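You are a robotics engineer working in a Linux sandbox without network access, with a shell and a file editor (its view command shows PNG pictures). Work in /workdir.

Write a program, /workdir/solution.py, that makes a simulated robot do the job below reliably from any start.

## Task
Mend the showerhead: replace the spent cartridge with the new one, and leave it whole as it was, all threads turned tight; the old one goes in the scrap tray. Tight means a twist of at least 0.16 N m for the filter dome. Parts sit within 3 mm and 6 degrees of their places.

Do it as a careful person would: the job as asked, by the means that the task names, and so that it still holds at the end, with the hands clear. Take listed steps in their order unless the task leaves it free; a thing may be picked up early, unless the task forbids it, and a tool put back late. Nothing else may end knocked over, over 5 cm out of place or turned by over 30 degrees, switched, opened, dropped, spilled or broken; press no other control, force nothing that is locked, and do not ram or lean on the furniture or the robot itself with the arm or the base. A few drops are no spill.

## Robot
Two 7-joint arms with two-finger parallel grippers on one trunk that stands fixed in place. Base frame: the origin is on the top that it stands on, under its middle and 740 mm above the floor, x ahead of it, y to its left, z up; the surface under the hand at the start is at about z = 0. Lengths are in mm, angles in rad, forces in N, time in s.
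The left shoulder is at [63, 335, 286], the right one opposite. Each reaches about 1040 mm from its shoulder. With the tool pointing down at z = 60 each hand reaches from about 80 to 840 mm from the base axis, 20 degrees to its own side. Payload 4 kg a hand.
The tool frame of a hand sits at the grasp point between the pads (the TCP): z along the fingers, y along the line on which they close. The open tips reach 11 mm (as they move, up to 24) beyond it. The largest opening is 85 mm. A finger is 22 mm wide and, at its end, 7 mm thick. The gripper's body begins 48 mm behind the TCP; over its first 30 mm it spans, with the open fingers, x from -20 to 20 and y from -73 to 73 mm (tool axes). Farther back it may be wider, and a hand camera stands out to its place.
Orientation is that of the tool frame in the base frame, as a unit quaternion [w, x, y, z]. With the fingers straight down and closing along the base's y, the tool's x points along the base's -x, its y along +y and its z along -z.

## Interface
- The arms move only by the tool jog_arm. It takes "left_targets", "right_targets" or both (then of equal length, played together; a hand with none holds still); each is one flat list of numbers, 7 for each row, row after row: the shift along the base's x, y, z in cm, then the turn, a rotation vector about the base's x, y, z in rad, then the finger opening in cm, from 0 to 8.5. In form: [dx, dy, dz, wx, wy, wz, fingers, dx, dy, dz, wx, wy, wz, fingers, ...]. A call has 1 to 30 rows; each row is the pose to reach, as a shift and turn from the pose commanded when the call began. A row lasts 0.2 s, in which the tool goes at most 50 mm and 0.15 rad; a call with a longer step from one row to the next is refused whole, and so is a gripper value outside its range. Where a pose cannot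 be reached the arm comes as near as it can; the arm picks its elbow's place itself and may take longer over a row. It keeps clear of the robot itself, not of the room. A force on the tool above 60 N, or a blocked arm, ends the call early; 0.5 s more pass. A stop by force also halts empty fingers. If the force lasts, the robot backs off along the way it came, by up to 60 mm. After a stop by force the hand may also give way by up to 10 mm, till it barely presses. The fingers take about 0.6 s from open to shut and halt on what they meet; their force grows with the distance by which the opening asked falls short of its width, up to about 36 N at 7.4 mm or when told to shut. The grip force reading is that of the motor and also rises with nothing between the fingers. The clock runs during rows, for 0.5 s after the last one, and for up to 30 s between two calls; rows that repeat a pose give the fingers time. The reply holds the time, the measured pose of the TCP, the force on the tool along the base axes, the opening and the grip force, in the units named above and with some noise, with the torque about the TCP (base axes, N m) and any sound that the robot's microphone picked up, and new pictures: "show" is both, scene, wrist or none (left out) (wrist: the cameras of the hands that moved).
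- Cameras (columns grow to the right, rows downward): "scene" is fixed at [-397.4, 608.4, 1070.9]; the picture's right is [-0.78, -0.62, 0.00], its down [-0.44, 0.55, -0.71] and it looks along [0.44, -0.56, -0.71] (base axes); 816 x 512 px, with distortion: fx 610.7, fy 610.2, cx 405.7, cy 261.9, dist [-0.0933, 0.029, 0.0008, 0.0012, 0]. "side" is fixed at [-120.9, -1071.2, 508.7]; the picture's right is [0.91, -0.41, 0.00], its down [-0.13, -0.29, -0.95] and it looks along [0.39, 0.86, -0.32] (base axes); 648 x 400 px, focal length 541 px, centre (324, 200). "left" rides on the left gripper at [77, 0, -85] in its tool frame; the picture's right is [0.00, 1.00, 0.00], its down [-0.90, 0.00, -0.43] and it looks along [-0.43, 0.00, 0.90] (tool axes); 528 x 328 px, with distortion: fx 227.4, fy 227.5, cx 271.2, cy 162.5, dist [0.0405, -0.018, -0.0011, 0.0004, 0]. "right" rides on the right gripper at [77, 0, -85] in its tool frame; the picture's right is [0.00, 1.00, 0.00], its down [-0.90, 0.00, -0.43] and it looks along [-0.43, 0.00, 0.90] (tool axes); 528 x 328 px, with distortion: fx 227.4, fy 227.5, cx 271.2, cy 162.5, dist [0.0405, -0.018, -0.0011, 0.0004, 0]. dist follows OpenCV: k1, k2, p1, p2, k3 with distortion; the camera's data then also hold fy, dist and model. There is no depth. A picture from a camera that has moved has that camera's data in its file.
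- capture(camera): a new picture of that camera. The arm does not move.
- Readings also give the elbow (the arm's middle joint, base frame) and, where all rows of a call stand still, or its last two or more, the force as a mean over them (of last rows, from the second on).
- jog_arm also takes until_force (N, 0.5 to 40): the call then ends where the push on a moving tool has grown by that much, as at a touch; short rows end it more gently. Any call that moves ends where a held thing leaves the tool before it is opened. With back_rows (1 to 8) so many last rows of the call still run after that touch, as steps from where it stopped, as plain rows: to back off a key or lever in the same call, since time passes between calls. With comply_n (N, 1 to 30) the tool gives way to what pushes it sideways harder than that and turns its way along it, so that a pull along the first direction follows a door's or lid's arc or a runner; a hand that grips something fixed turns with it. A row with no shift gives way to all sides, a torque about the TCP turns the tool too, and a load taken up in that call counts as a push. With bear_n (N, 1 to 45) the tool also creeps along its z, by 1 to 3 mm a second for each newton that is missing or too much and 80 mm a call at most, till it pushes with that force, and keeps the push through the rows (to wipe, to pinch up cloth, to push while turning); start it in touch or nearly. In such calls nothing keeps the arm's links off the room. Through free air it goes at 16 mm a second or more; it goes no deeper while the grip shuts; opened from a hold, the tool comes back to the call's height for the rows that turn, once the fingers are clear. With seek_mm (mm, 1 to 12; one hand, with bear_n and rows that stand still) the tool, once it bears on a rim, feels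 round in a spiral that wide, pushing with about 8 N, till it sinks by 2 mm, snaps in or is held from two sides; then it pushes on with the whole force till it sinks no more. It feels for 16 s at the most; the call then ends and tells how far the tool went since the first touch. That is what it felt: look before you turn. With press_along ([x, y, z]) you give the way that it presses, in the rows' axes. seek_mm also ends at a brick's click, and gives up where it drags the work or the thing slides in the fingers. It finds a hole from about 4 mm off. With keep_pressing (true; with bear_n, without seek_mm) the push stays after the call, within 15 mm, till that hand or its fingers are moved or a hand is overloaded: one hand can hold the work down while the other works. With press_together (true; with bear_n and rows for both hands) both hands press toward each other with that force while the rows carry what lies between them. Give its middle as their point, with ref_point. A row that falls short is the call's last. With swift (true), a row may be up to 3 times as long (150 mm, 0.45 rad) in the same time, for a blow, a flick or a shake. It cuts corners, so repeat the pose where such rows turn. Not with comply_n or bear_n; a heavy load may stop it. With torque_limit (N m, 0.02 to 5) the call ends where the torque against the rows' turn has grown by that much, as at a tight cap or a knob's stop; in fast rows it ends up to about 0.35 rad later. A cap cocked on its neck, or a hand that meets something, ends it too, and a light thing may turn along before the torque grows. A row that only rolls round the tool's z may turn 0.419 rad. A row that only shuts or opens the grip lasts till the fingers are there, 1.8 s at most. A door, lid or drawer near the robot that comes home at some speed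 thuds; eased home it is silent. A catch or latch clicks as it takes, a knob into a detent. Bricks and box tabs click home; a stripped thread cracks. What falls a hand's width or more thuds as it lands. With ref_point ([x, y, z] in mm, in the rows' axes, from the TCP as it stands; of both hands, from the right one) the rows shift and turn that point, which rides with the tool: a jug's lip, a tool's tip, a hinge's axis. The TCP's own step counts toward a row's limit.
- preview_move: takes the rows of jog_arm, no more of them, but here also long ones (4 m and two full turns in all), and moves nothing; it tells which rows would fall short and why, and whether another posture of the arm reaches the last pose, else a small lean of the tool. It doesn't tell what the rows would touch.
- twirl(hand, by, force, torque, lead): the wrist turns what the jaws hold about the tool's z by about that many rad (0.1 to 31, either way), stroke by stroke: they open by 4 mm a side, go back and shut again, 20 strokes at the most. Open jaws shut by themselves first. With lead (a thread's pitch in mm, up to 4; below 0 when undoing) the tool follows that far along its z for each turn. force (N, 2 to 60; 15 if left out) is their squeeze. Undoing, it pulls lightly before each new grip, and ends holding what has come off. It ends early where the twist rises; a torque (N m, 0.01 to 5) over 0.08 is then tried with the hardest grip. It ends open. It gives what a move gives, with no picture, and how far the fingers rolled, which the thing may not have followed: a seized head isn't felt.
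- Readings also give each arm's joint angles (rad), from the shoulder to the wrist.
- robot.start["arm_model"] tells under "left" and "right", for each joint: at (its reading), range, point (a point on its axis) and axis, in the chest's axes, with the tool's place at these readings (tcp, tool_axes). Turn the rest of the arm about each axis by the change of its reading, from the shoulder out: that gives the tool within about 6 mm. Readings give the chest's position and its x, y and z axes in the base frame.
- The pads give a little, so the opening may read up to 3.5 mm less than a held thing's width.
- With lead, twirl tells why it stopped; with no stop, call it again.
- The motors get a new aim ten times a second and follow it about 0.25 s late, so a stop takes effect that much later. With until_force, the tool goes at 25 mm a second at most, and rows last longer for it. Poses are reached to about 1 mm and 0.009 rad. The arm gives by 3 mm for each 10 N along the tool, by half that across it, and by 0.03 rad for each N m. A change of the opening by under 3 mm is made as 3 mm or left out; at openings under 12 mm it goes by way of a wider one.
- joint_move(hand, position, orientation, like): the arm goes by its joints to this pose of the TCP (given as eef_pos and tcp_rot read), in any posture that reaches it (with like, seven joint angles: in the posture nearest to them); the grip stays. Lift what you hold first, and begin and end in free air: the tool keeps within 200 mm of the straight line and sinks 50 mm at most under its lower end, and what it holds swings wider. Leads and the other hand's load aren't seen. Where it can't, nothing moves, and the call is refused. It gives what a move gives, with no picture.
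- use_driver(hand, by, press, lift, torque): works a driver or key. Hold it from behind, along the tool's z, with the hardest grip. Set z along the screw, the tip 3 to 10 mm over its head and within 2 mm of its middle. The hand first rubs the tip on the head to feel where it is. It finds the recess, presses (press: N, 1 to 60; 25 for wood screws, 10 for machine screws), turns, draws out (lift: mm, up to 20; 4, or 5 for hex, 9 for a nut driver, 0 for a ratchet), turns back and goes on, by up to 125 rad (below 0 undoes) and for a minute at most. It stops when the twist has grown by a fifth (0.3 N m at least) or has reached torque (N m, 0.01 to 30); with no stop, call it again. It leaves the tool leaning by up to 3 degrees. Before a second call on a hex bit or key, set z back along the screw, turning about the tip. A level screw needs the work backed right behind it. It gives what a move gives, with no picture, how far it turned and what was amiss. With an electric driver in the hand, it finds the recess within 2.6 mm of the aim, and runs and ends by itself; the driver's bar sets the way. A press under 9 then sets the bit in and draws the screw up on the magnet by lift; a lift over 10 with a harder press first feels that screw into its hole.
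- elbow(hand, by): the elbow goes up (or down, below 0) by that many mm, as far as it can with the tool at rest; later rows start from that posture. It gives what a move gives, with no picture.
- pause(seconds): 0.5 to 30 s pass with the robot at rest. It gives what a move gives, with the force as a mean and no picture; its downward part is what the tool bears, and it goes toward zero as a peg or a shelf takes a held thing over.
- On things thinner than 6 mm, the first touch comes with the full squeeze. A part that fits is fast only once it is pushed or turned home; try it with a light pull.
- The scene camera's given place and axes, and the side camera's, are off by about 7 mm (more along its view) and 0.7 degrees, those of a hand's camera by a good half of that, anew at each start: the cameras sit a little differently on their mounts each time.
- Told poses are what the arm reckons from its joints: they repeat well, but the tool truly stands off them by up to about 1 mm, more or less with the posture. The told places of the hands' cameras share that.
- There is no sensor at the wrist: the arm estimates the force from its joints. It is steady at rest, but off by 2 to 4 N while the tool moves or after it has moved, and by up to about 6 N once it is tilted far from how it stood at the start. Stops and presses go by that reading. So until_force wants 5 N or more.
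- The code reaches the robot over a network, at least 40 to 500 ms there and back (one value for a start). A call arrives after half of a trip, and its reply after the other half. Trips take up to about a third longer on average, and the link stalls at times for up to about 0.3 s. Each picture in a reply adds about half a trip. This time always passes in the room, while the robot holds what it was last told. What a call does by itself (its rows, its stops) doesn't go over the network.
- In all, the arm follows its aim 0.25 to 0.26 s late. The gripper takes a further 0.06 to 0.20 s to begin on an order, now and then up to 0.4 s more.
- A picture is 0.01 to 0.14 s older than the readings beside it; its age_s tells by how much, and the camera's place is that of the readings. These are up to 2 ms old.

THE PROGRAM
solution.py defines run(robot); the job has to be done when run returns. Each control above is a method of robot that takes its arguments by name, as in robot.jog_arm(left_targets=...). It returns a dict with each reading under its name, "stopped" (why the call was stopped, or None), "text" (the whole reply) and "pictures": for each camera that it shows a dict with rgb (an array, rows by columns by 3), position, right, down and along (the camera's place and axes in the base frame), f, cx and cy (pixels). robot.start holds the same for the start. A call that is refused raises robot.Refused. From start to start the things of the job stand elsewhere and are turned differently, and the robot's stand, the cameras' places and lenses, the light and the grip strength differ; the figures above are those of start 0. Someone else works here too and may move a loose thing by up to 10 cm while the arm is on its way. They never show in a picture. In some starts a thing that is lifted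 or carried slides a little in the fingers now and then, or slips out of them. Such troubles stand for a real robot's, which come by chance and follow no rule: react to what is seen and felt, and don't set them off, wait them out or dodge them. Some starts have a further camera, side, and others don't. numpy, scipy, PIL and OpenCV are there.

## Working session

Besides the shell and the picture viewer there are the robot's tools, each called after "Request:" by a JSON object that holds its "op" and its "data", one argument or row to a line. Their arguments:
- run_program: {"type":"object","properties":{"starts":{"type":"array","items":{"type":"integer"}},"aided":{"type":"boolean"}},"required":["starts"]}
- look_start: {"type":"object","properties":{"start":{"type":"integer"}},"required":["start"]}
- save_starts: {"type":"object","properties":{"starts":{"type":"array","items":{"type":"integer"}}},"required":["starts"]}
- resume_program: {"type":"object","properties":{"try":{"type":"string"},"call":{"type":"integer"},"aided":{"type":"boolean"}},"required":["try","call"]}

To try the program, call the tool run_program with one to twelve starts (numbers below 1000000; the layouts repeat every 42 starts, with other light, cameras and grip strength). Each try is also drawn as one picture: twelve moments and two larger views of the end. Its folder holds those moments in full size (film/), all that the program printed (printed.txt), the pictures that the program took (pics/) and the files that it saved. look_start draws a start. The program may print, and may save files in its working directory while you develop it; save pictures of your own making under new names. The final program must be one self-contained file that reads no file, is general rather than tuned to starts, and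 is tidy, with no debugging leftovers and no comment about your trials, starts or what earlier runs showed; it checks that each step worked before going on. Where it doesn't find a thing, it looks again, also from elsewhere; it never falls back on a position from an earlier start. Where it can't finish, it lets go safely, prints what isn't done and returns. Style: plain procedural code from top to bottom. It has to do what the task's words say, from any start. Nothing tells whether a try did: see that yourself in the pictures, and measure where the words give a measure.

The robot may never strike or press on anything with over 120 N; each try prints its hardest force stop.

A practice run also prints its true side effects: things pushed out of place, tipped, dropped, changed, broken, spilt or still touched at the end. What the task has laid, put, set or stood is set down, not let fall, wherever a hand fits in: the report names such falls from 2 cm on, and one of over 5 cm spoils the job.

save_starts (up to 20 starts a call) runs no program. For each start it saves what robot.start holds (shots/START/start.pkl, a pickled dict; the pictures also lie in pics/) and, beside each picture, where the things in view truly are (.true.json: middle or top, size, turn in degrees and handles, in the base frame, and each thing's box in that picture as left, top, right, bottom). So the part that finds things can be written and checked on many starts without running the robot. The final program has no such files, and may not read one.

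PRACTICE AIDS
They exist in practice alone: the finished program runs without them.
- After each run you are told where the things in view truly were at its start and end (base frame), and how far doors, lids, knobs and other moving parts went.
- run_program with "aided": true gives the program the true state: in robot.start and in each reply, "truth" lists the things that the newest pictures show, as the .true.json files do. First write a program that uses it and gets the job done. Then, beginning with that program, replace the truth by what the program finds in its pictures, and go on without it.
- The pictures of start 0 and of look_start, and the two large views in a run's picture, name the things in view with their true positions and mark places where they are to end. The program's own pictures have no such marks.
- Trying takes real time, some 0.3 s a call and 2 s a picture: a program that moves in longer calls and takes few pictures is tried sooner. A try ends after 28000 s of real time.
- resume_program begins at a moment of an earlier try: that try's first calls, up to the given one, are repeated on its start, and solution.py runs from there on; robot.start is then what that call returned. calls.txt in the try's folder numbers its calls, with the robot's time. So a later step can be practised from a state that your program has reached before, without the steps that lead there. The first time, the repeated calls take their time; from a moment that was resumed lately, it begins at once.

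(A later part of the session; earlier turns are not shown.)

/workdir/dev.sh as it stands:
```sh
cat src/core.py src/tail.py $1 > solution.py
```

```bash
cd /workdir && sed -n 900,1500p src/core.py; cat src/tail.py
```

```text
    return chosen


def targets_at(name, goal):
    if goal == 'body':
        return [np.r_[now.places['body'][:2], THINGS[name].seat, 0]]
    if goal == 'tray':
        points = points_of('tray', now.places['tray'], box((0, -25, 25), (0,), (TRAY_FLOOR,)))
        return list(np.c_[points, (0, 0.5, 0.5)])
    taker = now.worker
    if name == 'spent':
        taker = min(HANDS, key=lambda hand: abs(apart(now.places['tray'], now.shoulder[hand]) - 400))
    return free_spots(name, taker)


def styles(name, goal):
    """The ways to take and turn a part, as (hands, headings, lean, pitch, cost)."""
    heading, tilt = place_of(name)[3:]
    if goal == 'body' or (name in now.stack and name != 'spent'):
        return [([now.worker], HEADINGS, 0, 0, 0)] if tilt == 0 else []
    leans = (0, -0.3, 0.3, -0.55, 0.55, -0.8, 0.8)
    if tilt == 0:
        return [(HANDS, HEADINGS, lean, 0, 0) for lean in leans]
    ways = [(HANDS, [heading, heading + np.pi], lean, 0, 0 if goal == 'tray' else 50) for lean in leans]
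    for lean in (0.45, 0.6, 0.8):
        ways.append((HANDS, [heading] if tilt < 2 else HEADINGS, lean, -QUARTER, 0))
        ways.append((HANDS, [heading + np.pi] if tilt < 2 else HEADINGS, lean - QUARTER, QUARTER, 0))
    return ways


def plan_move(name, goal, braced=False):
    """A hand, a grasp and a pitch with which a part can be taken to the goal in one go, or None."""
    targets, moves = targets_at(name, goal), []
    for hands, headings, lean, pitch, cost in styles(name, goal) if targets else []:
        for hand in hands:
            takes, rise = grasps(hand, name, headings, lean)
            takes = with_brace(hand, takes) if braced else takes
            puts = takes and releases(hand, hold_for(name, place_of(name), takes[0][1]), pitch, targets, goal)
            if puts:
                moves.append((cost + takes[0][0] + puts[0][0] + 1.5 * (hand != now.worker),
                              hand, takes, rise, puts, pitch))
    for _, hand, takes, rise, puts, pitch in sorted(moves, key=lambda move: move[0])[:8]:
        grasp = first_workable(hand, takes, rise)
        if grasp is not None and first_workable(hand, puts, 60) is not None:
            return SimpleNamespace(hand=hand, grasp=grasp, rise=rise, pitch=pitch, goal=goal, braced=braced)
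    return None


# ---------------------------------------------------------------- finding things

def survey():
    """Look all round from a high spot for each hand; learn the cameras, the table and what is on it."""
    for hand in HANDS:
        start = stance_of(hand)
        now.visited |= apart(GROUND, start) < 50
        glide(hand, [np.r_[start[:2], max(start[2], HIGH), start[3:]]])
    views = []
    for hand in HANDS:
        start = stance_of(hand)
        spot = np.r_[max(start[0] - 130, 270), start[1], HIGH, 0, 0]
        spot[3] = azimuth(hand, spot)
        now.visited |= apart(GROUND, spot) < 140
        roll = np.r_[0, 0, 0, np.copysign(2.1, start[3] - spot[3]), 0]
        glide(hand, [spot + roll])
        own = [snapshot(hand)]
        if not straighten(hand, spot):
            glide(hand, [spot])
            straighten(hand, spot)
        own.append(snapshot(hand))
        glide(hand, [spot - roll])
        own.append(snapshot(hand))
        now.tone[hand] = table_tone([view.picture for view in own])
        now.mount[hand] = pad_mount(own)
        views += [develop(view) for view in own]
    for view in views:
        chart(view)
    for name in ('tray', 'body', 'new'):
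        value, place = recognise(views, name, True)
        now.places[name] = place if value >= 0.5 else resting(name, (200, 0))
        if value < 0.5:
            now.lost.add(name)
    for view in views:
        chart(view)


def search(name):
    """Look for a lost thing from above where it last was, and then farther and farther round."""
    last = now.places[name][:3] * [1, 1, 0]
    spots = np.r_[[last] * 2, last + circle(180, 0, 4), last + circle(400, 0, 8)]
    used = []
    for spot in spots[on_map(now.to_wall, spots) > 0]:
        for hand in sorted(HANDS, key=lambda hand: hand in now.parked):
            stances = np.concatenate([aimed(hand, [spot], HEADINGS, lean, np.array([0, 0, 260]))
                                      for lean in (0, -0.4, 0.4, -0.7)])
            alike = sum(4 * (np.cos(stances[:, 3] - heading) > 0) for heading in used[-1:])
            stance = first_workable(hand, ranked(hand, stances, 0, hand_shape(WIDE), costs=alike), 0)
            if stance is not None:
                now.opening[hand] = WIDE
                travel(hand, stance)
                used.append(stance[3])
                view = observe(hand, name)
                if name in view.seen or notice_seated(view, name):
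                    return
                break
    raise Impasse(f'the {name} is nowhere to be seen')


def shows_seated(view, name):
    """Whether a view shows a part sitting squarely in the showerhead. Notes how far a cartridge stands proud."""
    thing, body = THINGS[name], now.places['body']
    radius, z = {'dome': (4, 83), 'cap': (19.3, 14)}.get(name, (14, 56))
    colour = view.darkness > 0.6 if name == 'dome' else view.colour[thing.colour]
    fits = []
    for proud in range(0, 33, 4) if name in ('new', 'spent') else [0]:
        place = resting(name, body, thing.seat + proud)
        if sample(colour, project(view.camera, points_of(name, place, circle(radius, z)))).mean() > 0.5:
            exact = pinpoint(view, name, place)
            if exact is not None and apart(exact, place) < 4.5:
                fits.append((apart(exact, place), proud))
    if fits:
        now.proud[name] = min(fits)[1] if min(fits)[1] > 4 else 0
    return bool(fits)


def notice_seated(view, name):
    """Take note if a lost part has dropped into its seat in the showerhead."""
    room_for = {'spent': [], 'new': [], 'cap': now.stack[:1], 'dome': now.stack[:2]}
    if room_for.get(name) == now.stack and 'body' in view.seen and shows_seated(view, name):
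        now.stack.append(name)
        now.lost.discard(name)
    return name in now.stack


# ---------------------------------------------------------------- taking and putting

def close_on(hand, name):
    set_fingers(hand, THINGS[name].girth - 9)
    if abs(width(hand) - THINGS[name].girth) > 4:
        raise Mishap(f'the fingers did not close on the {name}')


def come_down(hand, stance):
    """Lower the open hand round a part, in two stages so that the second mends the first."""
    for stage in (stance + 12 * UP, stance):
        if glide(hand, [stage], step=5, touch=10):
            raise Mishap('the hand met something on its way down')


def look_before(name, hand, stance, rise):
    """Hover over a planned stance and look. Returns the stance corrected, or None if it is to be planned anew."""
    anchor = 'body' if name in now.stack else name
    planned = place_of(name).copy()
    travel(hand, stance + rise * UP)
    view = observe(hand, anchor)
    if anchor not in view.seen:
        now.lost.add(anchor)
        return None
    if name in now.stack and not shows_seated(view, name):
        now.places[name] = seated(name)
        now.stack.remove(name)
        now.lost.add(name)
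        return None
    change = place_of(name) - planned
    if np.linalg.norm(change[:3]) > 8 or change[4] or abs(wrapped(change[3])) * planned[4] > 0.25:
        return None
    return stance + np.r_[change[:3], 0, 0]


def take(name, move):
    """Carry out a planned grasp. Tells whether the part is in the hand; if not, it is to be planned anew."""
    hand, anchor = move.hand, 'body' if name in now.stack else name
    now.opening[hand] = min(THINGS[name].girth + 22, WIDE)
    grasp = look_before(name, hand, move.grasp, move.rise)
    if grasp is None:
        return False
    place = place_of(name).copy()
    now.tried.append((hand, grasp))
    come_down(hand, grasp)
    if anchor not in observe(hand).seen or apart(place_of(name), place) > 7:
        raise Mishap(f'the {name} is no longer between the fingers')
    close_on(hand, name)
    hold = hold_for(name, place, stance_of(hand))
    hold.hand, hold.leeway, hold.pitch = hand, 18, move.pitch
    hold.rims[:, 1] -= hold.middle[1]
    hold.middle[1] = 0
    if move.braced:
        pull_against_brace(hold)
    elif name in now.stack:
        lift_off(hold)
    else:
        now.held = hold
        glide(hand, [stance_of(hand) + 24 * UP], step=12)
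    return True


def unstack(hold):
    """Count a gripped part as held; returns the stance at which it is well clear of the showerhead."""
    name = hold.name
    now.places[name], now.held = seated(name), hold
    now.stack.remove(name)
    return stance_of(hold.hand) + (THINGS[name].entry - THINGS[name].seat - now.proud.pop(name, 0) + 24) * UP


def lift_off(hold):
    """Lift the gripped part straight off the showerhead, making sure that the body stays down."""
    hand, body, start = hold.hand, now.places['body'].copy(), stance_of(hold.hand)
    clear = unstack(hold)
    for rise in (12, 20):
        glide(hand, [start + rise * UP], step=6)
        exact = pinpoint(develop(snapshot(hand)), 'body', body)
        if exact is None or apart(exact, body) > 3.5:
            glide(hand, [start - 2 * UP], step=2, touch=6)
            now.held = None
            now.stack.append(hold.name)
            now.stuck.add(hold.name)
            raise Mishap(f'the body came up with the {hold.name}')
    now.places['body'] = exact
    glide(hand, [clear], step=20)


def pull_against_brace(hold):
    """Hold the body by its collar with the other hand, and draw the gripped part out of it."""
    hand, helper = hold.hand, other_than(hold.hand)
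    stances, costs = braces(helper, stance_of(hand)[None])
    now.opening[helper] = 76
    for index in np.argsort(costs[:, 0])[:min(np.isfinite(costs).sum(), 10)]:
        brace, ready = stances[index], backed_off(stances[index], 70)
        path = route(helper, ready)
        if path is not None and previews_well(helper, [*path, brace]):
            break
    else:
        raise Mishap('the other hand finds no way to the body')
    now.tried.append((helper, brace))
    now.parked.discard(helper)
    glide(helper, path)
    try:
        if glide(helper, [backed_off(brace, 12)], step=5, touch=10) or glide(helper, [brace], step=5, touch=10):
            raise Mishap('the other hand met something on its way to the body')
        close_on(helper, 'body')
        glide(hand, [unstack(hold)], step=3)
    finally:
        set_fingers(helper, 76)
        glide(helper, [ready], step=15)
        park(helper)


def let_go(hand):
    """Open the fingers and rise clear of the part."""
    name, middle, tilt = now.held.name, held_place(), abs(now.held.tilt - abs(now.held.pitch))
    stance = stance_of(hand)
    axis = attitude(stance) @ (now.held.rims[24:] - now.held.rims[:24]).mean(0)
    now.places[name] = np.r_[middle, np.arctan2(axis[1], axis[0]) if tilt else 0, tilt]
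    now.held = None
    set_fingers(hand, THINGS[name].girth + 16)
    glide(hand, [np.r_[stance[:2], max(top_of(name) + 33, stance[2] + 45), stance[3:]]], step=20)
    set_fingers(hand, WIDE)


def carry_over(goal):
    """Carry the held part over its goal, looking again on arrival; returns the stance that puts it there."""
    hand, name = now.held.hand, now.held.name
    rise = THINGS[name].entry - THINGS[name].seat + 26 if goal == 'body' else 55 if goal == 'tray' else 26
    for _ in range(4):
        targets = targets_at(name, goal)
        release = first_workable(hand, targets and releases(hand, now.held, now.held.pitch, targets, goal), rise)
        if release is None:
            break
        before = now.places.get(goal, release).copy()
        travel(hand, release + rise * UP)
        view = observe(hand, goal)
        if goal in now.lost or (goal == 'body' and goal not in view.seen):
            break
        shift = now.places.get(goal, release)[:2] - before[:2]
        floor = least_height(release[None], hand_shape(width(hand), now.held), 2, [goal] if goal == 'body' else [])
        if floor[0] < release[2] + 20 and np.linalg.norm(shift) < 8:
            return release + np.r_[shift, 0, 0, 0]
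    raise Mishap(f'found no way to put the {name} on the {goal}')


def set_down(goal):
    """Stand the held part on the table or in the tray."""
    hand, name = now.held.hand, now.held.name
    release = carry_over(goal)
    if not (glide(hand, [release + 24 * UP], step=5, touch=6) or glide(hand, [release - 6 * UP], step=2.5, touch=6)):
        raise Mishap(f'the {name} did not come to rest')
    if stance_of(hand)[2] > release[2] + 22:
        raise Mishap(f'the {name} came down on something')
    now.held.middle += (stance_of(hand)[2] - release[2]) * -tool_pose(hand)[1][2]
    let_go(hand)
    if name not in observe(hand, name).seen:
        now.lost.add(name)


def insert():
    """Lower the held part into its seat in the showerhead, feeling for the way in if it catches."""
    hand, name = now.held.hand, now.held.name
    release, depth = carry_over('body'), THINGS[name].entry - THINGS[name].seat

    def short():
        return stance_of(hand)[2] - release[2]

    for above in (depth + 12, depth + 4):
        if glide(hand, [release + above * UP], step=4, touch=6):
            break
    exact = pinpoint(develop(snapshot(hand)), 'body', now.places['body'])
    if exact is None or apart(exact, now.places['body']) > 2.5:
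        raise Mishap('the body is no longer under the hand')
    glide(hand, [release - 5 * UP], step=3, touch=6)
    if name == 'new':
        stand_still(hand, 12, bear_n=14)
    if short() > (depth - 8 if name == 'new' else 3):
        stand_still(hand, 3, bear_n=14 if name == 'new' else 8, seek_mm=5)
    if short() > depth - 3:
        raise Mishap(f'the {name} does not go into its seat')
    let_go(hand)
    now.stack.append(name)
    view = observe(hand, 'body')
    if 'body' in view.seen and not shows_seated(view, name):
        now.stack.remove(name)
        now.lost.add(name)
        raise Mishap(f'the {name} does not sit in its seat')


def press_home():
    """Push the new cartridge down with the shut fingertips. Tells whether its height shows it seated."""
    persist('put the new cartridge in', bring, 'new', 'body')
    choose_worker()
    hand = now.worker
    stance = first_workable(hand, *grasps(hand, 'new', HEADINGS, 0))
    if stance is None:
        raise Mishap('the hand cannot stand over the new cartridge')
    now.opening[hand] = WIDE
    stance = look_before('new', hand, stance, 50)
    if stance is None:
        return False
    home = np.r_[stance[:2], THINGS['new'].seat + THINGS['new'].height + fingertip(0), stance[3:]]
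    set_fingers(hand, 0)
    if not glide(hand, [home - 5 * UP], step=3, touch=6):
        raise Mishap('the new cartridge is not under the fingertips')
    stand_still(hand, 12, bear_n=PUSH + 15 * ('new' in now.stuck))
    proud = stance_of(hand)[2] - home[2]
    act('jog_arm', **rows_to(hand, stance_of(hand) + np.outer([15, 30, 45], UP)))
    now.proud['new'] = proud if proud > 2 else 0
    now.stuck.add('new')
    return proud <= 2


def recover():
    """After a mishap: put down what is held, open the fingers and rise."""
    for _ in range(2):
        if now.held:
            hand = now.held.hand
            try:
                stance = stance_of(hand)
                clear = least_height(stance[None], hand_shape(width(hand), now.held), 2)[0] + 6
                glide(hand, [np.r_[stance[:2], np.clip(clear, stance[2], stance[2] + 90), stance[3:]]], step=15)
                set_down('table')
            except Mishap as trouble:
                print(trouble)
    if now.held:
        hand = now.held.hand
        glide(hand, [stance_of(hand) - held_place()[2] * UP], step=3, touch=6)
        now.lost.add(now.held.name)
        let_go(hand)
    act('pause', seconds=1.5)
    for hand in set(HANDS) - now.parked:
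        set_fingers(hand, max(width(hand), now.opening[hand]) + 20)
        stance = stance_of(hand)
        lifts = stance + np.arange(0, max(175 - stance[2], 1), 5)[:, None] * UP
        glide(hand, [lifts[np.isfinite(posture(hand, lifts)[1]) | (lifts[:, 2] < 100) | (lifts[:, 2] == stance[2])][-1]])


def persist(what, step, *arguments):
    """Repeat a step until it reports that its work is done, recovering from mishaps on the way."""
    shaken = False
    for _ in range(16):
        try:
            if shaken:
                recover()
            shaken = False
            if step(*arguments):
                return
        except Mishap as trouble:
            print(trouble)
            shaken = True
    raise Impasse(f'could not {what}')


def bring(name, goal):
    """One move of a part toward its goal ('table', 'tray' or 'body'). Tells whether it was there already."""
    for needed in ('body', name, goal):
        if needed in now.lost:
            search(needed)
    if name in now.stack:
        if goal == 'body':
            return True
    elif goal == 'table' or (goal == 'tray' and in_tray(now.places[name])):
        return True
    if name == 'dome' and name in now.stack and (now.still_to_undo > 0 or name in now.stuck):
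        unscrew()
    choose_worker()
    braced = name in now.stack and (name == 'spent' or name in now.stuck)
    move = plan_move(name, goal, braced) or (plan_move(name, 'table', braced) if goal != 'table' else None)
    if move is None:
        raise Mishap(f'no hand can take the {name} where it is')
    if take(name, move):
        if move.goal == 'body':
            insert()
        else:
            set_down(move.goal)
    return False


# ---------------------------------------------------------------- the dome's thread

def turning_room(hand):
    """The middle stance and half the angle of the widest clear turn of a hand round the dome, and its cost."""
    body = now.places['body']
    rolls = np.arange(-2.4, 2.41, 0.1)
    stances = np.array([(*body[:2], 135 - PALM, azimuth(hand, body) + roll, 0) for roll in rolls])
    strain = np.maximum(posture(hand, stances)[1], posture(hand, stances + 80 * UP)[1])
    clear = np.isfinite(strain) & (least_height(stances, hand_shape(76), 8, ['body']) < stances[:, 2])
    halves = np.minimum(ndimage.distance_transform_edt(np.r_[0, clear, 0])[1:-1] - 1, 15) * 0.1
    costs = np.where(halves >= 0.2, strain + 2 / np.maximum(halves, 0.1), np.inf)
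    best = costs.argmin()
    return stances[best], halves[best], costs[best]


def choose_worker():
    """Settle on the hand that works upright over the showerhead, and measure its camera's mount."""
    if now.worker is None or np.isinf(turning_room(now.worker)[2]):
        now.worker = min(HANDS, key=lambda hand: turning_room(hand)[2])
    hand = now.worker
    if hand in now.measured:
        return
    views = []
    for share, rise in ((0, 80), (-1, 80), (1, 80), (0, 170)):
        middle, half, cost = turning_room(hand)
        if np.isinf(cost):
            raise Impasse('no hand can stand upright over the showerhead')
        stance = middle + [0, 0, rise, share * half, 0]
        if share or rise == 80 or np.isfinite(posture(hand, stance[None])[1][0]):
            make_way_for(hand)
            now.opening[hand] = WIDE
            travel(hand, stance)
            views.append(observe(hand, 'body'))
            if 'body' not in views[-1].seen:
                raise Mishap('the body is not where it was')
    rings = [('body', 0)] + [('dome', 52)] * (now.tight_top is None)
    if not fit_mount(views, rings):
        raise Mishap('the views of the body do not agree')
    now.measured.add(hand)


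def straddle():
    """Bring the open working hand over the dome; returns the headings between which it can turn there."""
    for _ in range(4):
        if 'body' in now.lost:
            search('body')
        choose_worker()
        hand = now.worker
        make_way_for(hand)
        middle, half, _ = turning_room(hand)
        now.opening[hand] = 76
        travel(hand, middle + 80 * UP)
        if 'body' in observe(hand, 'body').seen and apart(now.places['body'], middle) < 8:
            middle[:2] = now.places['body'][:2]
            ends = []
            for sign in (-1, 1):
                reach = [turn for turn in np.arange(half, -half, -0.3)]
                ends.append(next((middle[3] + sign * turn for turn in reach if previews_well(
                    hand, [middle + [0, 0, 80, sign * turn, 0], middle + [0, 0, 0, sign * turn, 0]])), None))
            if None in ends or ends[1] - ends[0] < 0.3:
                raise Mishap('there is no room to turn the dome')
            return ends
    raise Mishap('the body does not stay put')


def roll_to(hand, heading, rate, **options):
    """Turn the hand about its own axis; returns why it stopped early, if it did."""
    turn = heading - stance_of(hand)[3]
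    count = min(int(abs(turn) / rate) + 1, 30)
    rows = [[0, 0, 0, 0, 0, turn * row / count, now.opening[hand] / 10] for row in range(1, count + 1)]
    return act('jog_arm', **{hand + '_targets': np.ravel(rows).tolist()}, **options)


def grip_dome(heading):
    """Rest the palm on the dome with this heading and close on it; returns the height of its top."""
    hand = now.worker
    roll_to(hand, heading, 0.4)
    over = np.r_[now.places['body'][:2], 135 - PALM, heading, 0]
    if stance_of(hand)[2] > over[2] + 30:
        come_down(hand, over + 18 * UP)
    if not glide(hand, [over - 5 * UP], step=3, touch=6):
        raise Mishap('the dome is not under the palm')
    top = stance_of(hand)[2] + PALM
    close_on(hand, 'dome')
    return top


def ungrip_dome():
    """Open the fingers and lift the palm, far enough to take up the give of the pressed arm."""
    hand = now.worker
    now.places['body'][:2] = stance_of(hand)[:2]
    set_fingers(hand, 76)
    act('jog_arm', **rows_to(hand, stance_of(hand) + np.outer([10, 20], UP)))


def unscrew():
    """Turn the dome loose, stroke by stroke, pressing the body on the table meanwhile."""
    low, high = straddle()
    hand, press = now.worker, PRESS
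    if 'dome' in now.stuck:
        now.stuck.remove('dome')
        now.still_to_undo = np.pi
    while now.still_to_undo > 0:
        top = grip_dome(low)
        if now.tight_top is None:
            now.tight_top = top
        by_height = (THREAD_RISE - (top - now.tight_top)) * 2 * np.pi / THREAD_PITCH
        if by_height > now.still_to_undo + 1:
            now.still_to_undo, press = by_height + 1, press + 8
            if press > 45:
                raise Impasse('the dome does not come loose')
        start = stance_of(hand)[3]
        stand_still(hand, 5, bear_n=press, keep_pressing=True)
        roll_to(hand, min(high, low + now.still_to_undo + 0.2), 0.15, bear_n=press)
        turned = stance_of(hand)[3] - start
        ungrip_dome()
        if turned < 0.1:
            raise Mishap('the hand cannot turn the dome')
        now.still_to_undo -= turned


def twist_after(turn):
    """Press on the gripped dome and turn it on a little; returns the twist that then stays in the hand."""
    hand = now.worker
    roll_to(hand, stance_of(hand)[3] - turn, 0.03, bear_n=PRESS + 4, keep_pressing=True)
    act('pause', seconds=0.7)
    return now.reading[hand + '_moment'][2]


def tighten():
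    """Screw the dome down to its seat and pull it tight. Tells whether its height and the twist say so.

    The body slips on the table at about twice the wanted twist, so the thread cannot be overloaded.
    """
    persist('put the dome back', bring, 'dome', 'body')
    low, high = straddle()
    hand, turned, stopped = now.worker, 0, False
    while turned < THREAD_TURN + 6:
        gap = grip_dome(high) - now.tight_top
        start = stance_of(hand)[3]
        if gap > THREAD_RISE + 2.5:
            stand_still(hand, 3, bear_n=8, seek_mm=4)
        stand_still(hand, 5, bear_n=PRESS, keep_pressing=True)
        if gap < (1.0 if stopped else 0.4):
            slack = twist_after(0)
            if all(twist_after(turn) - slack > TIGHT for turn in (0.12, 0.06)):
                ungrip_dome()
                return True
        stopped = roll_to(hand, low, 0.12, bear_n=PRESS, torque_limit=0.3 if gap < 1.6 else 0.45)
        turned += max(start - stance_of(hand)[3], 1)
        ungrip_dome()
    raise Impasse('the dome does not come tight')


# ---------------------------------------------------------------- the job

def run(robot):
    start = robot.start
    vars(now).update(
        robot=robot, reading=start, opening=dict.fromkeys(HANDS, WIDE), parked=set(), worker=None, held=None,
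        shoulder={hand: np.add(start['chest position'], start['arm_model'][hand]['point'][0]) * [1, 1, 0]
                  + [0, 0, start['chest position'][2]] for hand in HANDS},
        tone={}, mount={}, measured=set(), places={}, lost=set(), stack=['spent', 'cap', 'dome'],
        still_to_undo=THREAD_TURN + 1.5, tight_top=None, proud={}, stuck=set(), tried=[], refuted=[],
        **{layer: np.zeros(GROUND.shape[:2], bool) for layer in ('table', 'open', 'visited')})
    steps = [('take the dome off', bring, 'dome', 'table'),
             ('take the strainer cap off', bring, 'cap', 'table'),
             ('put the spent cartridge in the scrap tray', bring, 'spent', 'tray'),
             ('seat the new cartridge', press_home),
             ('put the strainer cap back', bring, 'cap', 'body'),
             ('screw the dome on tight', tighten)]
    try:
        survey()
        for name in sorted(now.lost):
            search(name)
        while steps:
            persist(*steps[0])
            steps.pop(0)
    except (Mishap, Impasse) as trouble:
        print(f'Stopped: {trouble}. Not done: ' + '; '.join(step[0] for step in steps))
    try:
        recover()
        for hand in set(HANDS) - now.parked:
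            park(hand)
    except Mishap as trouble:
        print(trouble)
    if not steps:
        print('The showerhead is mended.')


# ================================================================ development logging only
import pickle as _pk, time as _time, traceback as _tb
np.set_printoptions(suppress=True, precision=2, linewidth=200)
_LOG=[]; _F=None; _LIMIT=1300
_TN={'showerhead body':'body','new cartridge':'new','filter dome':'dome','strainer cap':'cap','spent cartridge':'spent','scrap tray':'tray'}
def _log(*a):
    global _F
    if _F is None: _F=open('log.txt','w')
    print(f"[{now.reading['time_s']:6.1f}]",*a,file=_F,flush=True)
_print=print; _SAID=set()
def print(*a,**k):
    if 'file' in k: return _print(*a,**k)
    _log('PRINT',*a); m=' '.join(map(str,a))
    if m not in _SAID: _SAID.add(m); _print(m[:110])
def _copy_now():
    return _pk.loads(_pk.dumps({k:getattr(now,k,None) for k in ('places','lost','stack','held','mount','tone','worker','shoulder','opening','proud','stuck','tried','refuted')}))
_act0=act
def act(control,**k):
    if now.reading['time_s']>_LIMIT: raise RuntimeError('dev time limit')
    try: return _act0(control,**k)
    finally:
        r=now.reading; h=k.get('hand') or ('left' if 'left_targets' in k else 'right' if 'right_targets' in k else now.worker or 'left')
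        n=len(k.get(h+'_targets',[]))//7
        ex=[l for l in r['text'].split('\n') if not l.startswith(('left_','right_','time_s','chest','head pan','stopped','stops so far')) and 'joints allow' not in l]
        _log(' ',control[:4],h[0],n,{a:b for a,b in k.items() if a not in('hand','position','orientation','like') and 'targets' not in a} or '',stance_of(h),'w',r[h+'_gripper_width'],'F',r[h+'_ft_force'],'Mz',r[h+'_moment'][2],(r['stopped'] or '')[:70],*[e[:130] for e in ex])
def snapshot(hand):
    r=now.robot.capture(camera=hand)
    v=SimpleNamespace(hand=hand, picture=r['pictures'][hand], tool=tool_pose(hand), opening=width(hand))
    now._truth={_TN[t['name']]:t for t in r.get('truth',[]) if t['name'] in _TN}
    _LOG.append(dict(view=dict(vars(v)),truth=now._truth,state=_copy_now(),time=now.reading['time_s']))
    return v
def _errs(names):
    o=[]
    for n in names:
        p=place_of(n); t=now._truth.get(n)
        o.append(f"{n}{p.round(1).tolist()}"+(f" err{(p[:2]-t['centre'][:2]).round(1).tolist()} tilt{t['tilt']}" if t else ''))
    return ' '.join(o)
_obs0=observe
def observe(hand,wanted=None):
    t=_time.process_time(); v=_obs0(hand,wanted); _LOG[-1]['wanted']=wanted
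    _log(f'OBS#{len(_LOG)-1}',hand[0],wanted,_errs(sorted(v.seen)),'lost',now.lost or '','stack',now.stack,f'{_time.process_time()-t:.1f}s')
    return v
def _trace(name,show=lambda r:r):
    f=globals()[name]
    def g(*a,**k):
        _log('>',name,*[x for x in a if isinstance(x,(str,float))]); t=_time.process_time()
        r=f(*a,**k); _log('<',name,show(r),f'{_time.process_time()-t:.1f}s'); return r
    globals()[name]=g
for _n in ('plan_move','take','insert','set_down','search','recover','unscrew','tighten','straddle','park','pull_against_brace','press_home','shows_seated','grip_dome','twist_after'): _trace(_n)
_trace('fit_mount',lambda r:(r,now.mount[now.worker][:3],np.degrees(now.mount[now.worker][3:]),now.places['body']))
_trace('pad_mount'); _trace('survey',lambda r:({n:p.round(1).tolist() for n,p in now.places.items()},now.lost))
_prev0=previews_well
def previews_well(hand,path):
    r=_prev0(hand,path)
    if not r: _log('  preview failed',hand,path[-1])
    return r
_run0=run
def run(robot):
    try: _run0(robot)
    except Exception: _log(_tb.format_exc()); raise
    finally:
        for l in _LOG: l['view']['picture']=dict(l['view']['picture'],rgb=cv2.imencode('.png',l['view']['picture']['rgb'])[1])
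        _pk.dump(dict(log=_LOG,maps={k:getattr(now,k,None) for k in('table','open','to_unknown','to_wall','to_edge','top','visited')}),open('log.pkl','wb'))
```

```bash
cd /workdir && sh dev.sh && python -c "import ast;ast.parse(open('solution.py').read())" && ls runs | tail -5
```

```text
023_start61
023_start62
023_start63
023_start64
023_start65
```

Request:
{"op": "run_program", "data": {
  "starts": [43,44,46,48],
  "aided": true
}}

```text
start 43: the program ran to its end; ended at 548 s after 291 calls; force stops 0; side effects: none; picture: runs/024_start43/film.png
truly, at the start (base frame, mm): showerhead body middle [234.0, -347.0, 31.0], turned 85.0 degrees; new cartridge middle [216.0, -167.0, 33.0], turned -175.0 degrees; filter dome middle [234.0, -347.0, 94.0], turned 85.0 degrees; shower scrap top [218.0, -569.0, 4.0], turned 100.0 degrees; scrap tray middle [218.0, -569.0, 15.0], turned 100.0 degrees
truly, at the end (base frame, mm): showerhead body middle [230.0, -354.0, 31.0], turned 76.0 degrees; new cartridge middle [230.0, -354.0, 61.0], turned 145.0 degrees; filter dome middle [230.0, -354.0, 94.0], turned 160.0 degrees; spent cartridge middle [217.0, -572.0, 37.0], turned 86.0 degrees; shower scrap top [218.0, -569.0, 4.0], turned 100.0 degrees; scrap tray middle [218.0, -569.0, 15.0], turned 100.0 degrees; leaflet middle [-181.0, -356.0, 133.0], turned 101.0 degrees
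The showerhead is mended.

start 44: the program ran to its end; ended at 592 s after 308 calls; force stops 0; side effects: none; picture: runs/024_start44/film.png
truly, at the start (base frame, mm): showerhead body middle [179.0, 33.0, 31.0], turned 106.0 degrees; new cartridge middle [12.0, 208.0, 33.0], turned 86.0 degrees; filter dome middle [179.0, 33.0, 94.0], turned 106.0 degrees; shower scrap top [129.0, -155.0, 4.0], turned 65.0 degrees; scrap tray middle [129.0, -155.0, 15.0], turned 65.0 degrees
truly, at the end (base frame, mm): showerhead body middle [179.0, 33.0, 31.0], turned 105.0 degrees; new cartridge middle [179.0, 33.0, 61.0], turned 25.0 degrees; filter dome middle [179.0, 33.0, 94.0], turned -154.0 degrees; spent cartridge middle [129.0, -154.0, 37.0], turned 46.0 degrees; shower scrap top [129.0, -155.0, 4.0], turned 65.0 degrees
The showerhead is mended.

start 46: the program ran to its end; ended at 597 s after 374 calls; force stops 0; side effects: none; picture: runs/024_start46/film.png
truly, at the start (base frame, mm): showerhead body middle [190.0, -30.0, 31.0], turned -89.0 degrees; new cartridge middle [161.0, -217.0, 33.0], turned 180.0 degrees; filter dome middle [190.0, -30.0, 94.0], turned -89.0 degrees; shower scrap top [172.0, 124.0, 4.0], turned -92.0 degrees; leaflet middle [420.0, -61.0, 133.0], turned -108.0 degrees; scrap tray middle [172.0, 124.0, 15.0], turned -92.0 degrees
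truly, at the end (base frame, mm): showerhead body middle [192.0, -30.0, 31.0], turned -93.0 degrees; filter dome middle [192.0, -30.0, 94.0], turned 69.0 degrees; spent cartridge middle [171.0, 132.0, 37.0], turned 81.0 degrees; shower scrap top [172.0, 124.0, 4.0], turned -92.0 degrees
the other hand finds no way to the body
The showerhead is mended.

start 48: the program ran to its end; ended at 355 s after 174 calls; force stops 0; side effects: none; picture: runs/024_start48/film.png
truly, at the start (base frame, mm): showerhead body middle [247.0, -112.0, 31.0], turned -73.0 degrees; new cartridge middle [162.0, -258.0, 33.0], turned 161.0 degrees; filter dome middle [247.0, -112.0, 94.0], turned -73.0 degrees; shower scrap top [133.0, 139.0, 4.0], turned -76.0 degrees; leaflet middle [498.0, -230.0, 133.0], turned -101.0 degrees
truly, at the end (base frame, mm): showerhead body middle [248.0, -113.0, 31.0], turned -73.0 degrees; new cartridge middle [162.0, -258.0, 33.0], turned 161.0 degrees; strainer cap middle [248.0, -113.0, 91.0], turned -75.0 degrees; filter dome middle [67.0, -161.0, 28.0], turned 74.0 degrees; spent cartridge middle [248.0, -113.0, 61.0], turned -72.0 degrees; shower scrap top [133.0, 139.0, 4.0], turned -76.0 degrees; scrap tray middle [133.0, 139.0, 15.0], turned -76.0 degrees
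the dome slipped out of the fingers
Stopped: the cap is nowhere to be seen. Not done: take the strainer cap off; put the spent cartridge in the sc
```

```bash
cd /workdir && grep -v '   jog_' runs/024_start48/log.txt | cut -c1-260; grep -n 'left the tool' -B6 -A8 runs/024_start48/log.txt | cut -c1-260
```

```text
[   0.0] > survey
[  11.9]   join l 0  [329.8 -11.7 359.7  -0.9   0. ] w 85.3 F [-0.7, 0.8, -0.1] Mz 0.1 
[  17.1] > pad_mount
[  17.1] < pad_mount [ 3.4  1.4 -5.2  0.   0.   0. ] 0.2s
[  28.3]   join r 0  [ 316.4  -476.5   360.1    -0.52   -0.  ] w 85.3 F [1.6, -0.9, 2.6] Mz 0.03 
[  33.3] > pad_mount
[  33.3] < pad_mount [ 2.4  0.2 -4.2  0.   0.   0. ] 0.3s
[  33.3] < survey ({'tray': [133.2, 141.5, 15.0, -1.3, 0.0], 'body': [247.2, -112.0, 31.0, 0.0, 0.0], 'new': [161.0, -258.0, 33.0, 0.0, 0.0]}, set()) 3.0s
[  33.3] > unscrew
[  33.3] > straddle
[  33.3] > park right
[  33.3]   preview failed right [   9.44 -615.59  360.     -1.75    0.  ]
[  44.2] < park None 0.0s
[  49.1] OBS#6 l body body[247.9, -110.1, 31.0, 0.0, 0.0] err[0.9, 1.9] tilt0 new[161.1, -257.7, 33.0, 0.0, 0.0] err[-0.9, 0.3] tilt0 tray[132.5, 146.0, 15.0, -1.3, 0.0] err[-0.5, 7.0] tilt0 lost  stack ['spent', 'cap', 'dome'] 0.2s
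[  53.5] OBS#7 l body body[249.5, -112.0, 31.0, 0.0, 0.0] err[2.5, -0.0] tilt0 lost  stack ['spent', 'cap', 'dome'] 0.2s
[  61.2] OBS#8 l body body[246.1, -111.4, 31.0, 0.0, 0.0] err[-0.9, 0.6] tilt0 lost  stack ['spent', 'cap', 'dome'] 0.2s
[  65.5] OBS#9 l body body[248.8, -110.7, 31.0, 0.0, 0.0] err[1.8, 1.3] tilt0 new[161.8, -259.2, 33.0, 0.0, 0.0] err[-0.2, -1.2] tilt0 tray[134.8, 144.5, 15.0, -1.3, 0.0] err[1.8, 5.5] tilt0 lost  stack ['spent', 'cap', 'dome'] 0.2s
[  65.5] > fit_mount
[  65.5] < fit_mount (True, array([ 2.31, -0.89, -5.82]), array([-0.28,  0.45, -0.07]), array([ 247.58, -111.8 ,   31.  ,    0.  ,    0.  ])) 0.1s
[  68.2] OBS#10 l body body[247.6, -111.6, 31.0, 0.0, 0.0] err[0.6, 0.4] tilt0 new[161.6, -259.8, 33.0, 0.0, 0.0] err[-0.4, -1.8] tilt0 tray[131.8, 145.2, 15.0, -1.3, 0.0] err[-1.2, 6.2] tilt0 lost  stack ['spent', 'cap', 'dome'] 0.2s
[  68.2] < straddle [np.float64(-2.668900396010479), np.float64(0.3310996039895211)] 1.2s
[  68.2] > grip_dome -2.668900396010479
[  81.4] < grip_dome 135.1 0.0s
[  92.4] > grip_dome -2.668900396010479
[ 100.3] < grip_dome 135.9 0.0s
[ 111.5] > grip_dome -2.668900396010479
[ 119.8] < grip_dome 136.8 0.0s
[ 130.8] > grip_dome -2.668900396010479
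[ 138.6] < grip_dome 137.9 0.0s
[ 149.7] > grip_dome -2.668900396010479
[ 157.3] < grip_dome 139.0 0.0s
[ 168.5] > grip_dome -2.668900396010479
[ 176.6] < grip_dome 139.9 0.0s
[ 187.1] < unscrew None 1.4s
[ 187.1] > plan_move dome table
[ 187.1] < plan_move namespace(hand='left', grasp=array([ 248.3 , -113.5 ,   93.25,   -0.79,    0.  ]), rise=np.float64(79.75), pitch=0, goal='table', braced=False) 0.1s
[ 187.1] > take dome
[ 190.5] OBS#11 l body body[247.8, -113.0, 31.0, 0.0, 0.0] err[-0.2, 0.0] tilt0 new[161.8, -260.0, 33.0, 0.0, 0.0] err[-0.2, -2.0] tilt0 tray[132.5, 144.5, 15.0, -1.3, 0.0] err[-0.5, 5.5] tilt0 lost  stack ['spent', 'cap', 'dome'] 0.2s
[ 190.5] > shows_seated dome
[ 190.5] < shows_seated True 0.0s
[ 196.8] OBS#12 l None body[247.9, -112.7, 31.0, 0.0, 0.0] err[-0.1, 0.3] tilt0 lost  stack ['spent', 'cap', 'dome'] 0.1s
[ 206.4] PRINT the dome slipped out of the fingers
[ 206.4] > recover
[ 208.9]   paus l 0 {'seconds': 1.5} [ 248.7  -113.1   160.     -0.78    0.  ] w 47.9 F [-0.9, 1.2, -0.9] Mz 0.2 
[ 211.9] < recover None 0.0s
[ 211.9] > search dome
[ 213.9] OBS#15 l dome body[247.9, -113.1, 31.0, 0.0, 0.0] err[-0.1, -0.1] tilt0 new[161.8, -260.0, 33.0, 0.0, 0.0] err[-0.2, -2.0] tilt0 tray[134.0, 144.5, 15.0, -1.4, 0.0] err[1.0, 5.5] tilt0 lost {'dome'} stack ['spent', 'cap'] 0.2s
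[ 213.9] > shows_seated dome
[ 213.9] < shows_seated True 0.0s
[ 213.9] < search None 0.3s
[ 213.9] > plan_move dome table
[ 213.9] < plan_move namespace(hand='left', grasp=array([ 247.88, -113.11,   93.25,   -1.31,    0.  ]), rise=np.float64(79.75), pitch=0, goal='table', braced=False) 0.1s
[ 213.9] > take dome
[ 217.8] OBS#16 l body body[248.0, -113.0, 31.0, 0.0, 0.0] err[-0.0, -0.0] tilt0 tray[131.8, 145.2, 15.0, -1.3, 0.0] err[-1.2, 6.2] tilt0 lost  stack ['spent', 'cap', 'dome'] 0.2s
[ 217.8] > shows_seated dome
[ 217.8] < shows_seated True 0.0s
[ 223.9] OBS#17 l None body[248.1, -112.9, 31.0, 0.0, 0.0] err[0.1, 0.1] tilt0 lost  stack ['spent', 'cap', 'dome'] 0.1s
[ 232.8] < take True 0.4s
[ 232.8] > set_down table
[ 235.3] PRINT the dome slipped out of the fingers
[ 235.3] > recover
[ 237.7]   paus l 0 {'seconds': 1.5} [299.8    4.4   93.3   -1.31  -0.  ] w 46.9 F [-0.7, 1.1, 1.6] Mz 0.11 
[ 241.4] < recover None 0.0s
[ 241.4] > search dome
[ 244.0] OBS#20 l dome body[247.9, -114.4, 31.0, 0.0, 0.0] err[-0.1, -1.4] tilt0 dome[32.0, -160.5, 28.0, -2.1, 1.6] err[-35.0, 0.5] tilt90 tray[133.2, 143.0, 15.0, -1.3, 0.0] err[0.2, 4.0] tilt0 lost  stack ['spent', 'cap'] 0.3s
[ 244.0] < search None 0.3s
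[ 244.0] > plan_move cap table
[ 244.0] < plan_move namespace(hand='left', grasp=array([ 247.88, -114.43,  109.  ,   -1.31,    0.  ]), rise=45, pitch=0, goal='table', braced=False) 0.1s
[ 244.0] > take cap
[ 248.2] OBS#21 l body body[247.9, -112.6, 31.0, 0.0, 0.0] err[-0.1, 0.4] tilt0 dome[26.0, -161.2, 28.0, -2.3, 1.6] err[-41.0, -0.2] tilt90 tray[131.0, 144.5, 15.0, -1.3, 0.0] err[-2.0, 5.5] tilt0 lost  stack ['spent', 'cap'] 0.2s
[ 248.2] > shows_seated cap
[ 248.2] < shows_seated False 0.0s
[ 248.2] < take False 0.2s
[ 248.2] > search cap
[ 251.7] OBS#22 l cap body[248.0, -112.7, 31.0, 0.0, 0.0] err[0.0, 0.3] tilt0 dome[49.8, -158.5, 28.0, -0.3, 1.6] err[-17.2, 2.5] tilt90 new[161.1, -260.0, 33.0, 0.0, 0.0] err[-0.9, -2.0] tilt0 tray[131.0, 142.2, 15.0, -1.3, 0.0] err[-2.0, 3.2] tilt0 lost {'ca
[ 251.7] > shows_seated cap
[ 251.7] < shows_seated False 0.0s
[ 256.7] OBS#23 l cap body[248.3, -112.5, 31.0, 0.0, 0.0] err[0.3, 0.5] tilt0 dome[51.2, -158.5, 28.0, -0.3, 1.6] err[-15.8, 2.5] tilt90 new[162.6, -260.0, 33.0, 0.0, 0.0] err[0.6, -2.0] tilt0 tray[134.0, 142.2, 15.0, -1.3, 0.0] err[1.0, 3.2] tilt0 lost {'cap'
[ 256.7] > shows_seated cap
[ 256.7] < shows_seated False 0.0s
[ 264.6] OBS#24 l cap  lost {'cap'} stack ['spent'] 0.1s
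[ 269.4] OBS#25 l cap dome[46.8, -164.5, 28.0, -0.6, 1.6] err[-20.2, -3.5] tilt90 tray[134.0, 139.2, 15.0, -1.3, 0.0] err[1.0, 0.2] tilt0 lost {'cap'} stack ['spent'] 0.1s
[ 274.3] OBS#26 l cap body[251.3, -112.5, 31.0, 0.0, 0.0] err[3.3, 0.5] tilt0 dome[67.8, -160.0, 28.0, -0.3, 1.6] err[0.8, 1.0] tilt90 new[162.6, -259.2, 33.0, 0.0, 0.0] err[0.6, -1.2] tilt0 lost {'cap'} stack ['spent'] 0.1s
[ 274.3] > shows_seated cap
[ 274.3] < shows_seated False 0.0s
[ 279.2] OBS#27 l cap body[248.3, -111.7, 31.0, 0.0, 0.0] err[0.3, 1.3] tilt0 dome[57.2, -162.2, 28.0, -0.2, 1.6] err[-9.8, -1.2] tilt90 new[161.6, -258.8, 33.0, 0.0, 0.0] err[-0.4, -0.8] tilt0 lost {'cap'} stack ['spent'] 0.1s
[ 279.2] > shows_seated cap
[ 279.2] < shows_seated False 0.0s
[ 285.7] OBS#28 l cap  lost {'cap'} stack ['spent'] 0.1s
[ 291.3] OBS#29 l cap body[244.5, -117.7, 31.0, 0.0, 0.0] err[-3.5, -4.7] tilt0 tray[129.5, 140.0, 15.0, -1.4, 0.0] lost {'cap'} stack ['spent'] 0.1s
[ 291.3] > shows_seated cap
[ 291.3] < shows_seated False 0.0s
[ 296.4] OBS#30 l cap tray[134.0, 136.2, 15.0, -1.3, 0.0] err[1.0, -2.8] tilt0 lost {'cap'} stack ['spent'] 0.1s
[ 302.0] OBS#31 l cap body[252.0, -114.7, 31.0, 0.0, 0.0] err[4.0, -1.7] tilt0 tray[136.2, 140.8, 15.0, -1.3, 0.0] err[3.2, 1.8] tilt0 lost {'cap'} stack ['spent'] 0.1s
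[ 302.0] > shows_seated cap
[ 302.0] < shows_seated False 0.0s
[ 313.6] OBS#32 l cap  lost {'cap'} stack ['spent'] 0.1s
[ 313.6]   preview failed left [ -85.55 -307.73  239.48   -4.19    0.4 ]
[ 313.6]   preview failed left [-122.61 -344.79  239.48   -3.67    0.4 ]
[ 320.0] OBS#33 l cap  lost {'cap'} stack ['spent'] 0.1s
[ 320.0] > park left
[ 331.6] < park None 1.8s
[ 335.6] OBS#34 r cap dome[43.5, -139.0, 28.0, 1.0, 1.6] err[-23.5, 22.0] tilt90 new[161.6, -258.0, 33.0, 0.0, 0.0] err[-0.4, -0.0] tilt0 lost {'cap'} stack ['spent'] 0.3s
[ 341.6] OBS#35 r cap body[241.5, -105.0, 31.0, 0.0, 0.0] err[-6.5, 8.0] tilt0 dome[43.5, -139.0, 28.0, 1.0, 1.6] err[-23.5, 22.0] tilt90 new[154.8, -255.0, 33.0, 0.0, 0.0] err[-7.2, 3.0] tilt0 lost {'cap'} stack ['spent'] 0.2s
[ 341.6] > shows_seated cap
[ 341.6] < shows_seated False 0.0s
[ 341.6] PRINT Stopped: the cap is nowhere to be seen. Not done: take the strainer cap off; put the spent cartridge in the scrap tray; seat the new cartridge; put the strainer cap back; screw the dome on tight
[ 341.6] > recover
[ 344.9]   paus l 0 {'seconds': 1.5} [331.7  230.9  360.2   -0.35  -0.  ] w 84.7 F [0.1, 0.4, 0.0] Mz 0.06 
[ 347.8] < recover None 0.0s
[ 347.8] > park right
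[ 355.2]   join r 0  [   9.   -615.7   360.4    -1.74   -0.  ] w 85.3 F [1.2, 0.7, 2.3] Mz 0.1 
[ 355.2] < park None 0.0s
100-[ 195.2]   jog_ l 14 {'until_force': 10} [ 246.8  -113.6   104.6    -0.79    0.  ] w 78.9 F [0.2, 0.3, 2.1] Mz 0.17 
101-[ 196.8]   jog_ l 3 {'until_force': 10} [ 248.1  -112.5    94.6    -0.78    0.  ] w 78.9 F [0.5, -0.1, 1.8] Mz 0.17 
102-[ 196.8] OBS#12 l None body[247.9, -112.7, 31.0, 0.0, 0.0] err[-0.1, 0.3] tilt0 lost  stack ['spent', 'cap', 'dome'] 0.1s
103-[ 200.1]   jog_ l 3  [ 248.   -112.7    94.6    -0.78   -0.  ] w 54.7 F [0.7, 0.5, 1.5] Mz 0.25 
104-[ 201.7]   jog_ l 3  [ 247.8  -112.3   106.3    -0.78   -0.01] w 54.7 F [-0.2, 0.5, -1.9] Mz 0.11 
105-[ 203.9]   jog_ l 2  [ 248.1  -113.2   114.5    -0.78    0.  ] w 54.7 F [0.6, 1.0, -1.8] Mz 0.21 
106:[ 206.4]   jog_ l 3  [ 248.6  -113.1   160.     -0.78    0.  ] w 45.2 F [-0.8, 1.2, -0.8] Mz 0.2 stopped in row 3 (left hand): the held thing left the tool; the comman
107-[ 206.4] PRINT the dome slipped out of the fingers
108-[ 206.4] > recover
109-[ 208.9]   paus l 0 {'seconds': 1.5} [ 248.7  -113.1   160.     -0.78    0.  ] w 47.9 F [-0.9, 1.2, -0.9] Mz 0.2 
110-[ 210.6]   jog_ l 3  [ 248.8  -113.1   160.     -0.78    0.  ] w 68.0 F [-0.9, 1.3, -0.9] Mz 0.19 
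111-[ 211.9]   jog_ l 1  [ 248.4  -112.7   170.6    -0.78   -0.  ] w 68.0 F [0.2, 0.4, -0.9] Mz 0.25 
112-[ 211.9] < recover None 0.0s
113-[ 211.9] > search dome
114-[ 213.9]   jog_ l 3  [ 249.1  -113.3   259.7    -0.78    0.  ] w 84.7 F [-0.7, 0.7, 0.0] Mz 0.27 
--
129-[ 226.6]   jog_ l 3  [ 248.   -113.3    93.3    -1.31    0.  ] w 55.1 F [-0.4, 0.1, 0.2] Mz 0.26 
130-[ 228.1]   jog_ l 3  [ 248.1  -112.8   105.3    -1.31   -0.  ] w 55.1 F [-0.6, 0.9, -2.1] Mz 0.02 
131-[ 230.4]   jog_ l 2  [ 248.   -113.8   112.7    -1.31    0.01] w 55.1 F [-0.3, 0.8, -1.8] Mz 0.19 
132-[ 232.8]   jog_ l 3  [ 247.7  -113.6   159.7    -1.31    0.  ] w 55.1 F [-0.3, 0.5, -1.3] Mz 0.09 
133-[ 232.8] < take True 0.4s
134-[ 232.8] > set_down table
135:[ 235.3]   jog_ l 7  [299.7    4.2   93.3   -1.31  -0.  ] w 47.3 F [-0.6, 1.0, 1.5] Mz 0.23 stopped in row 6 (left hand): the held thing left the tool; the comman
136-[ 235.3] PRINT the dome slipped out of the fingers
137-[ 235.3] > recover
138-[ 237.7]   paus l 0 {'seconds': 1.5} [299.8    4.4   93.3   -1.31  -0.  ] w 46.9 F [-0.7, 1.1, 1.6] Mz 0.11 
139-[ 239.7]   jog_ l 3  [299.8    4.4   93.3   -1.31  -0.  ] w 66.6 F [-0.7, 1.2, 1.6] Mz 0.11 
140-[ 241.4]   jog_ l 3  [299.5    4.6  173.9   -1.31  -0.01] w 67.3 F [-0.7, 0.9, -1.2] Mz 0.14 
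141-[ 241.4] < recover None 0.0s
142-[ 241.4] > search dome
143-[ 244.0]   jog_ l 3  [299.5    4.6  259.3   -1.31   0.  ] w 84.7 F [0.0, 2.1, -0.1] Mz 0.13 
```

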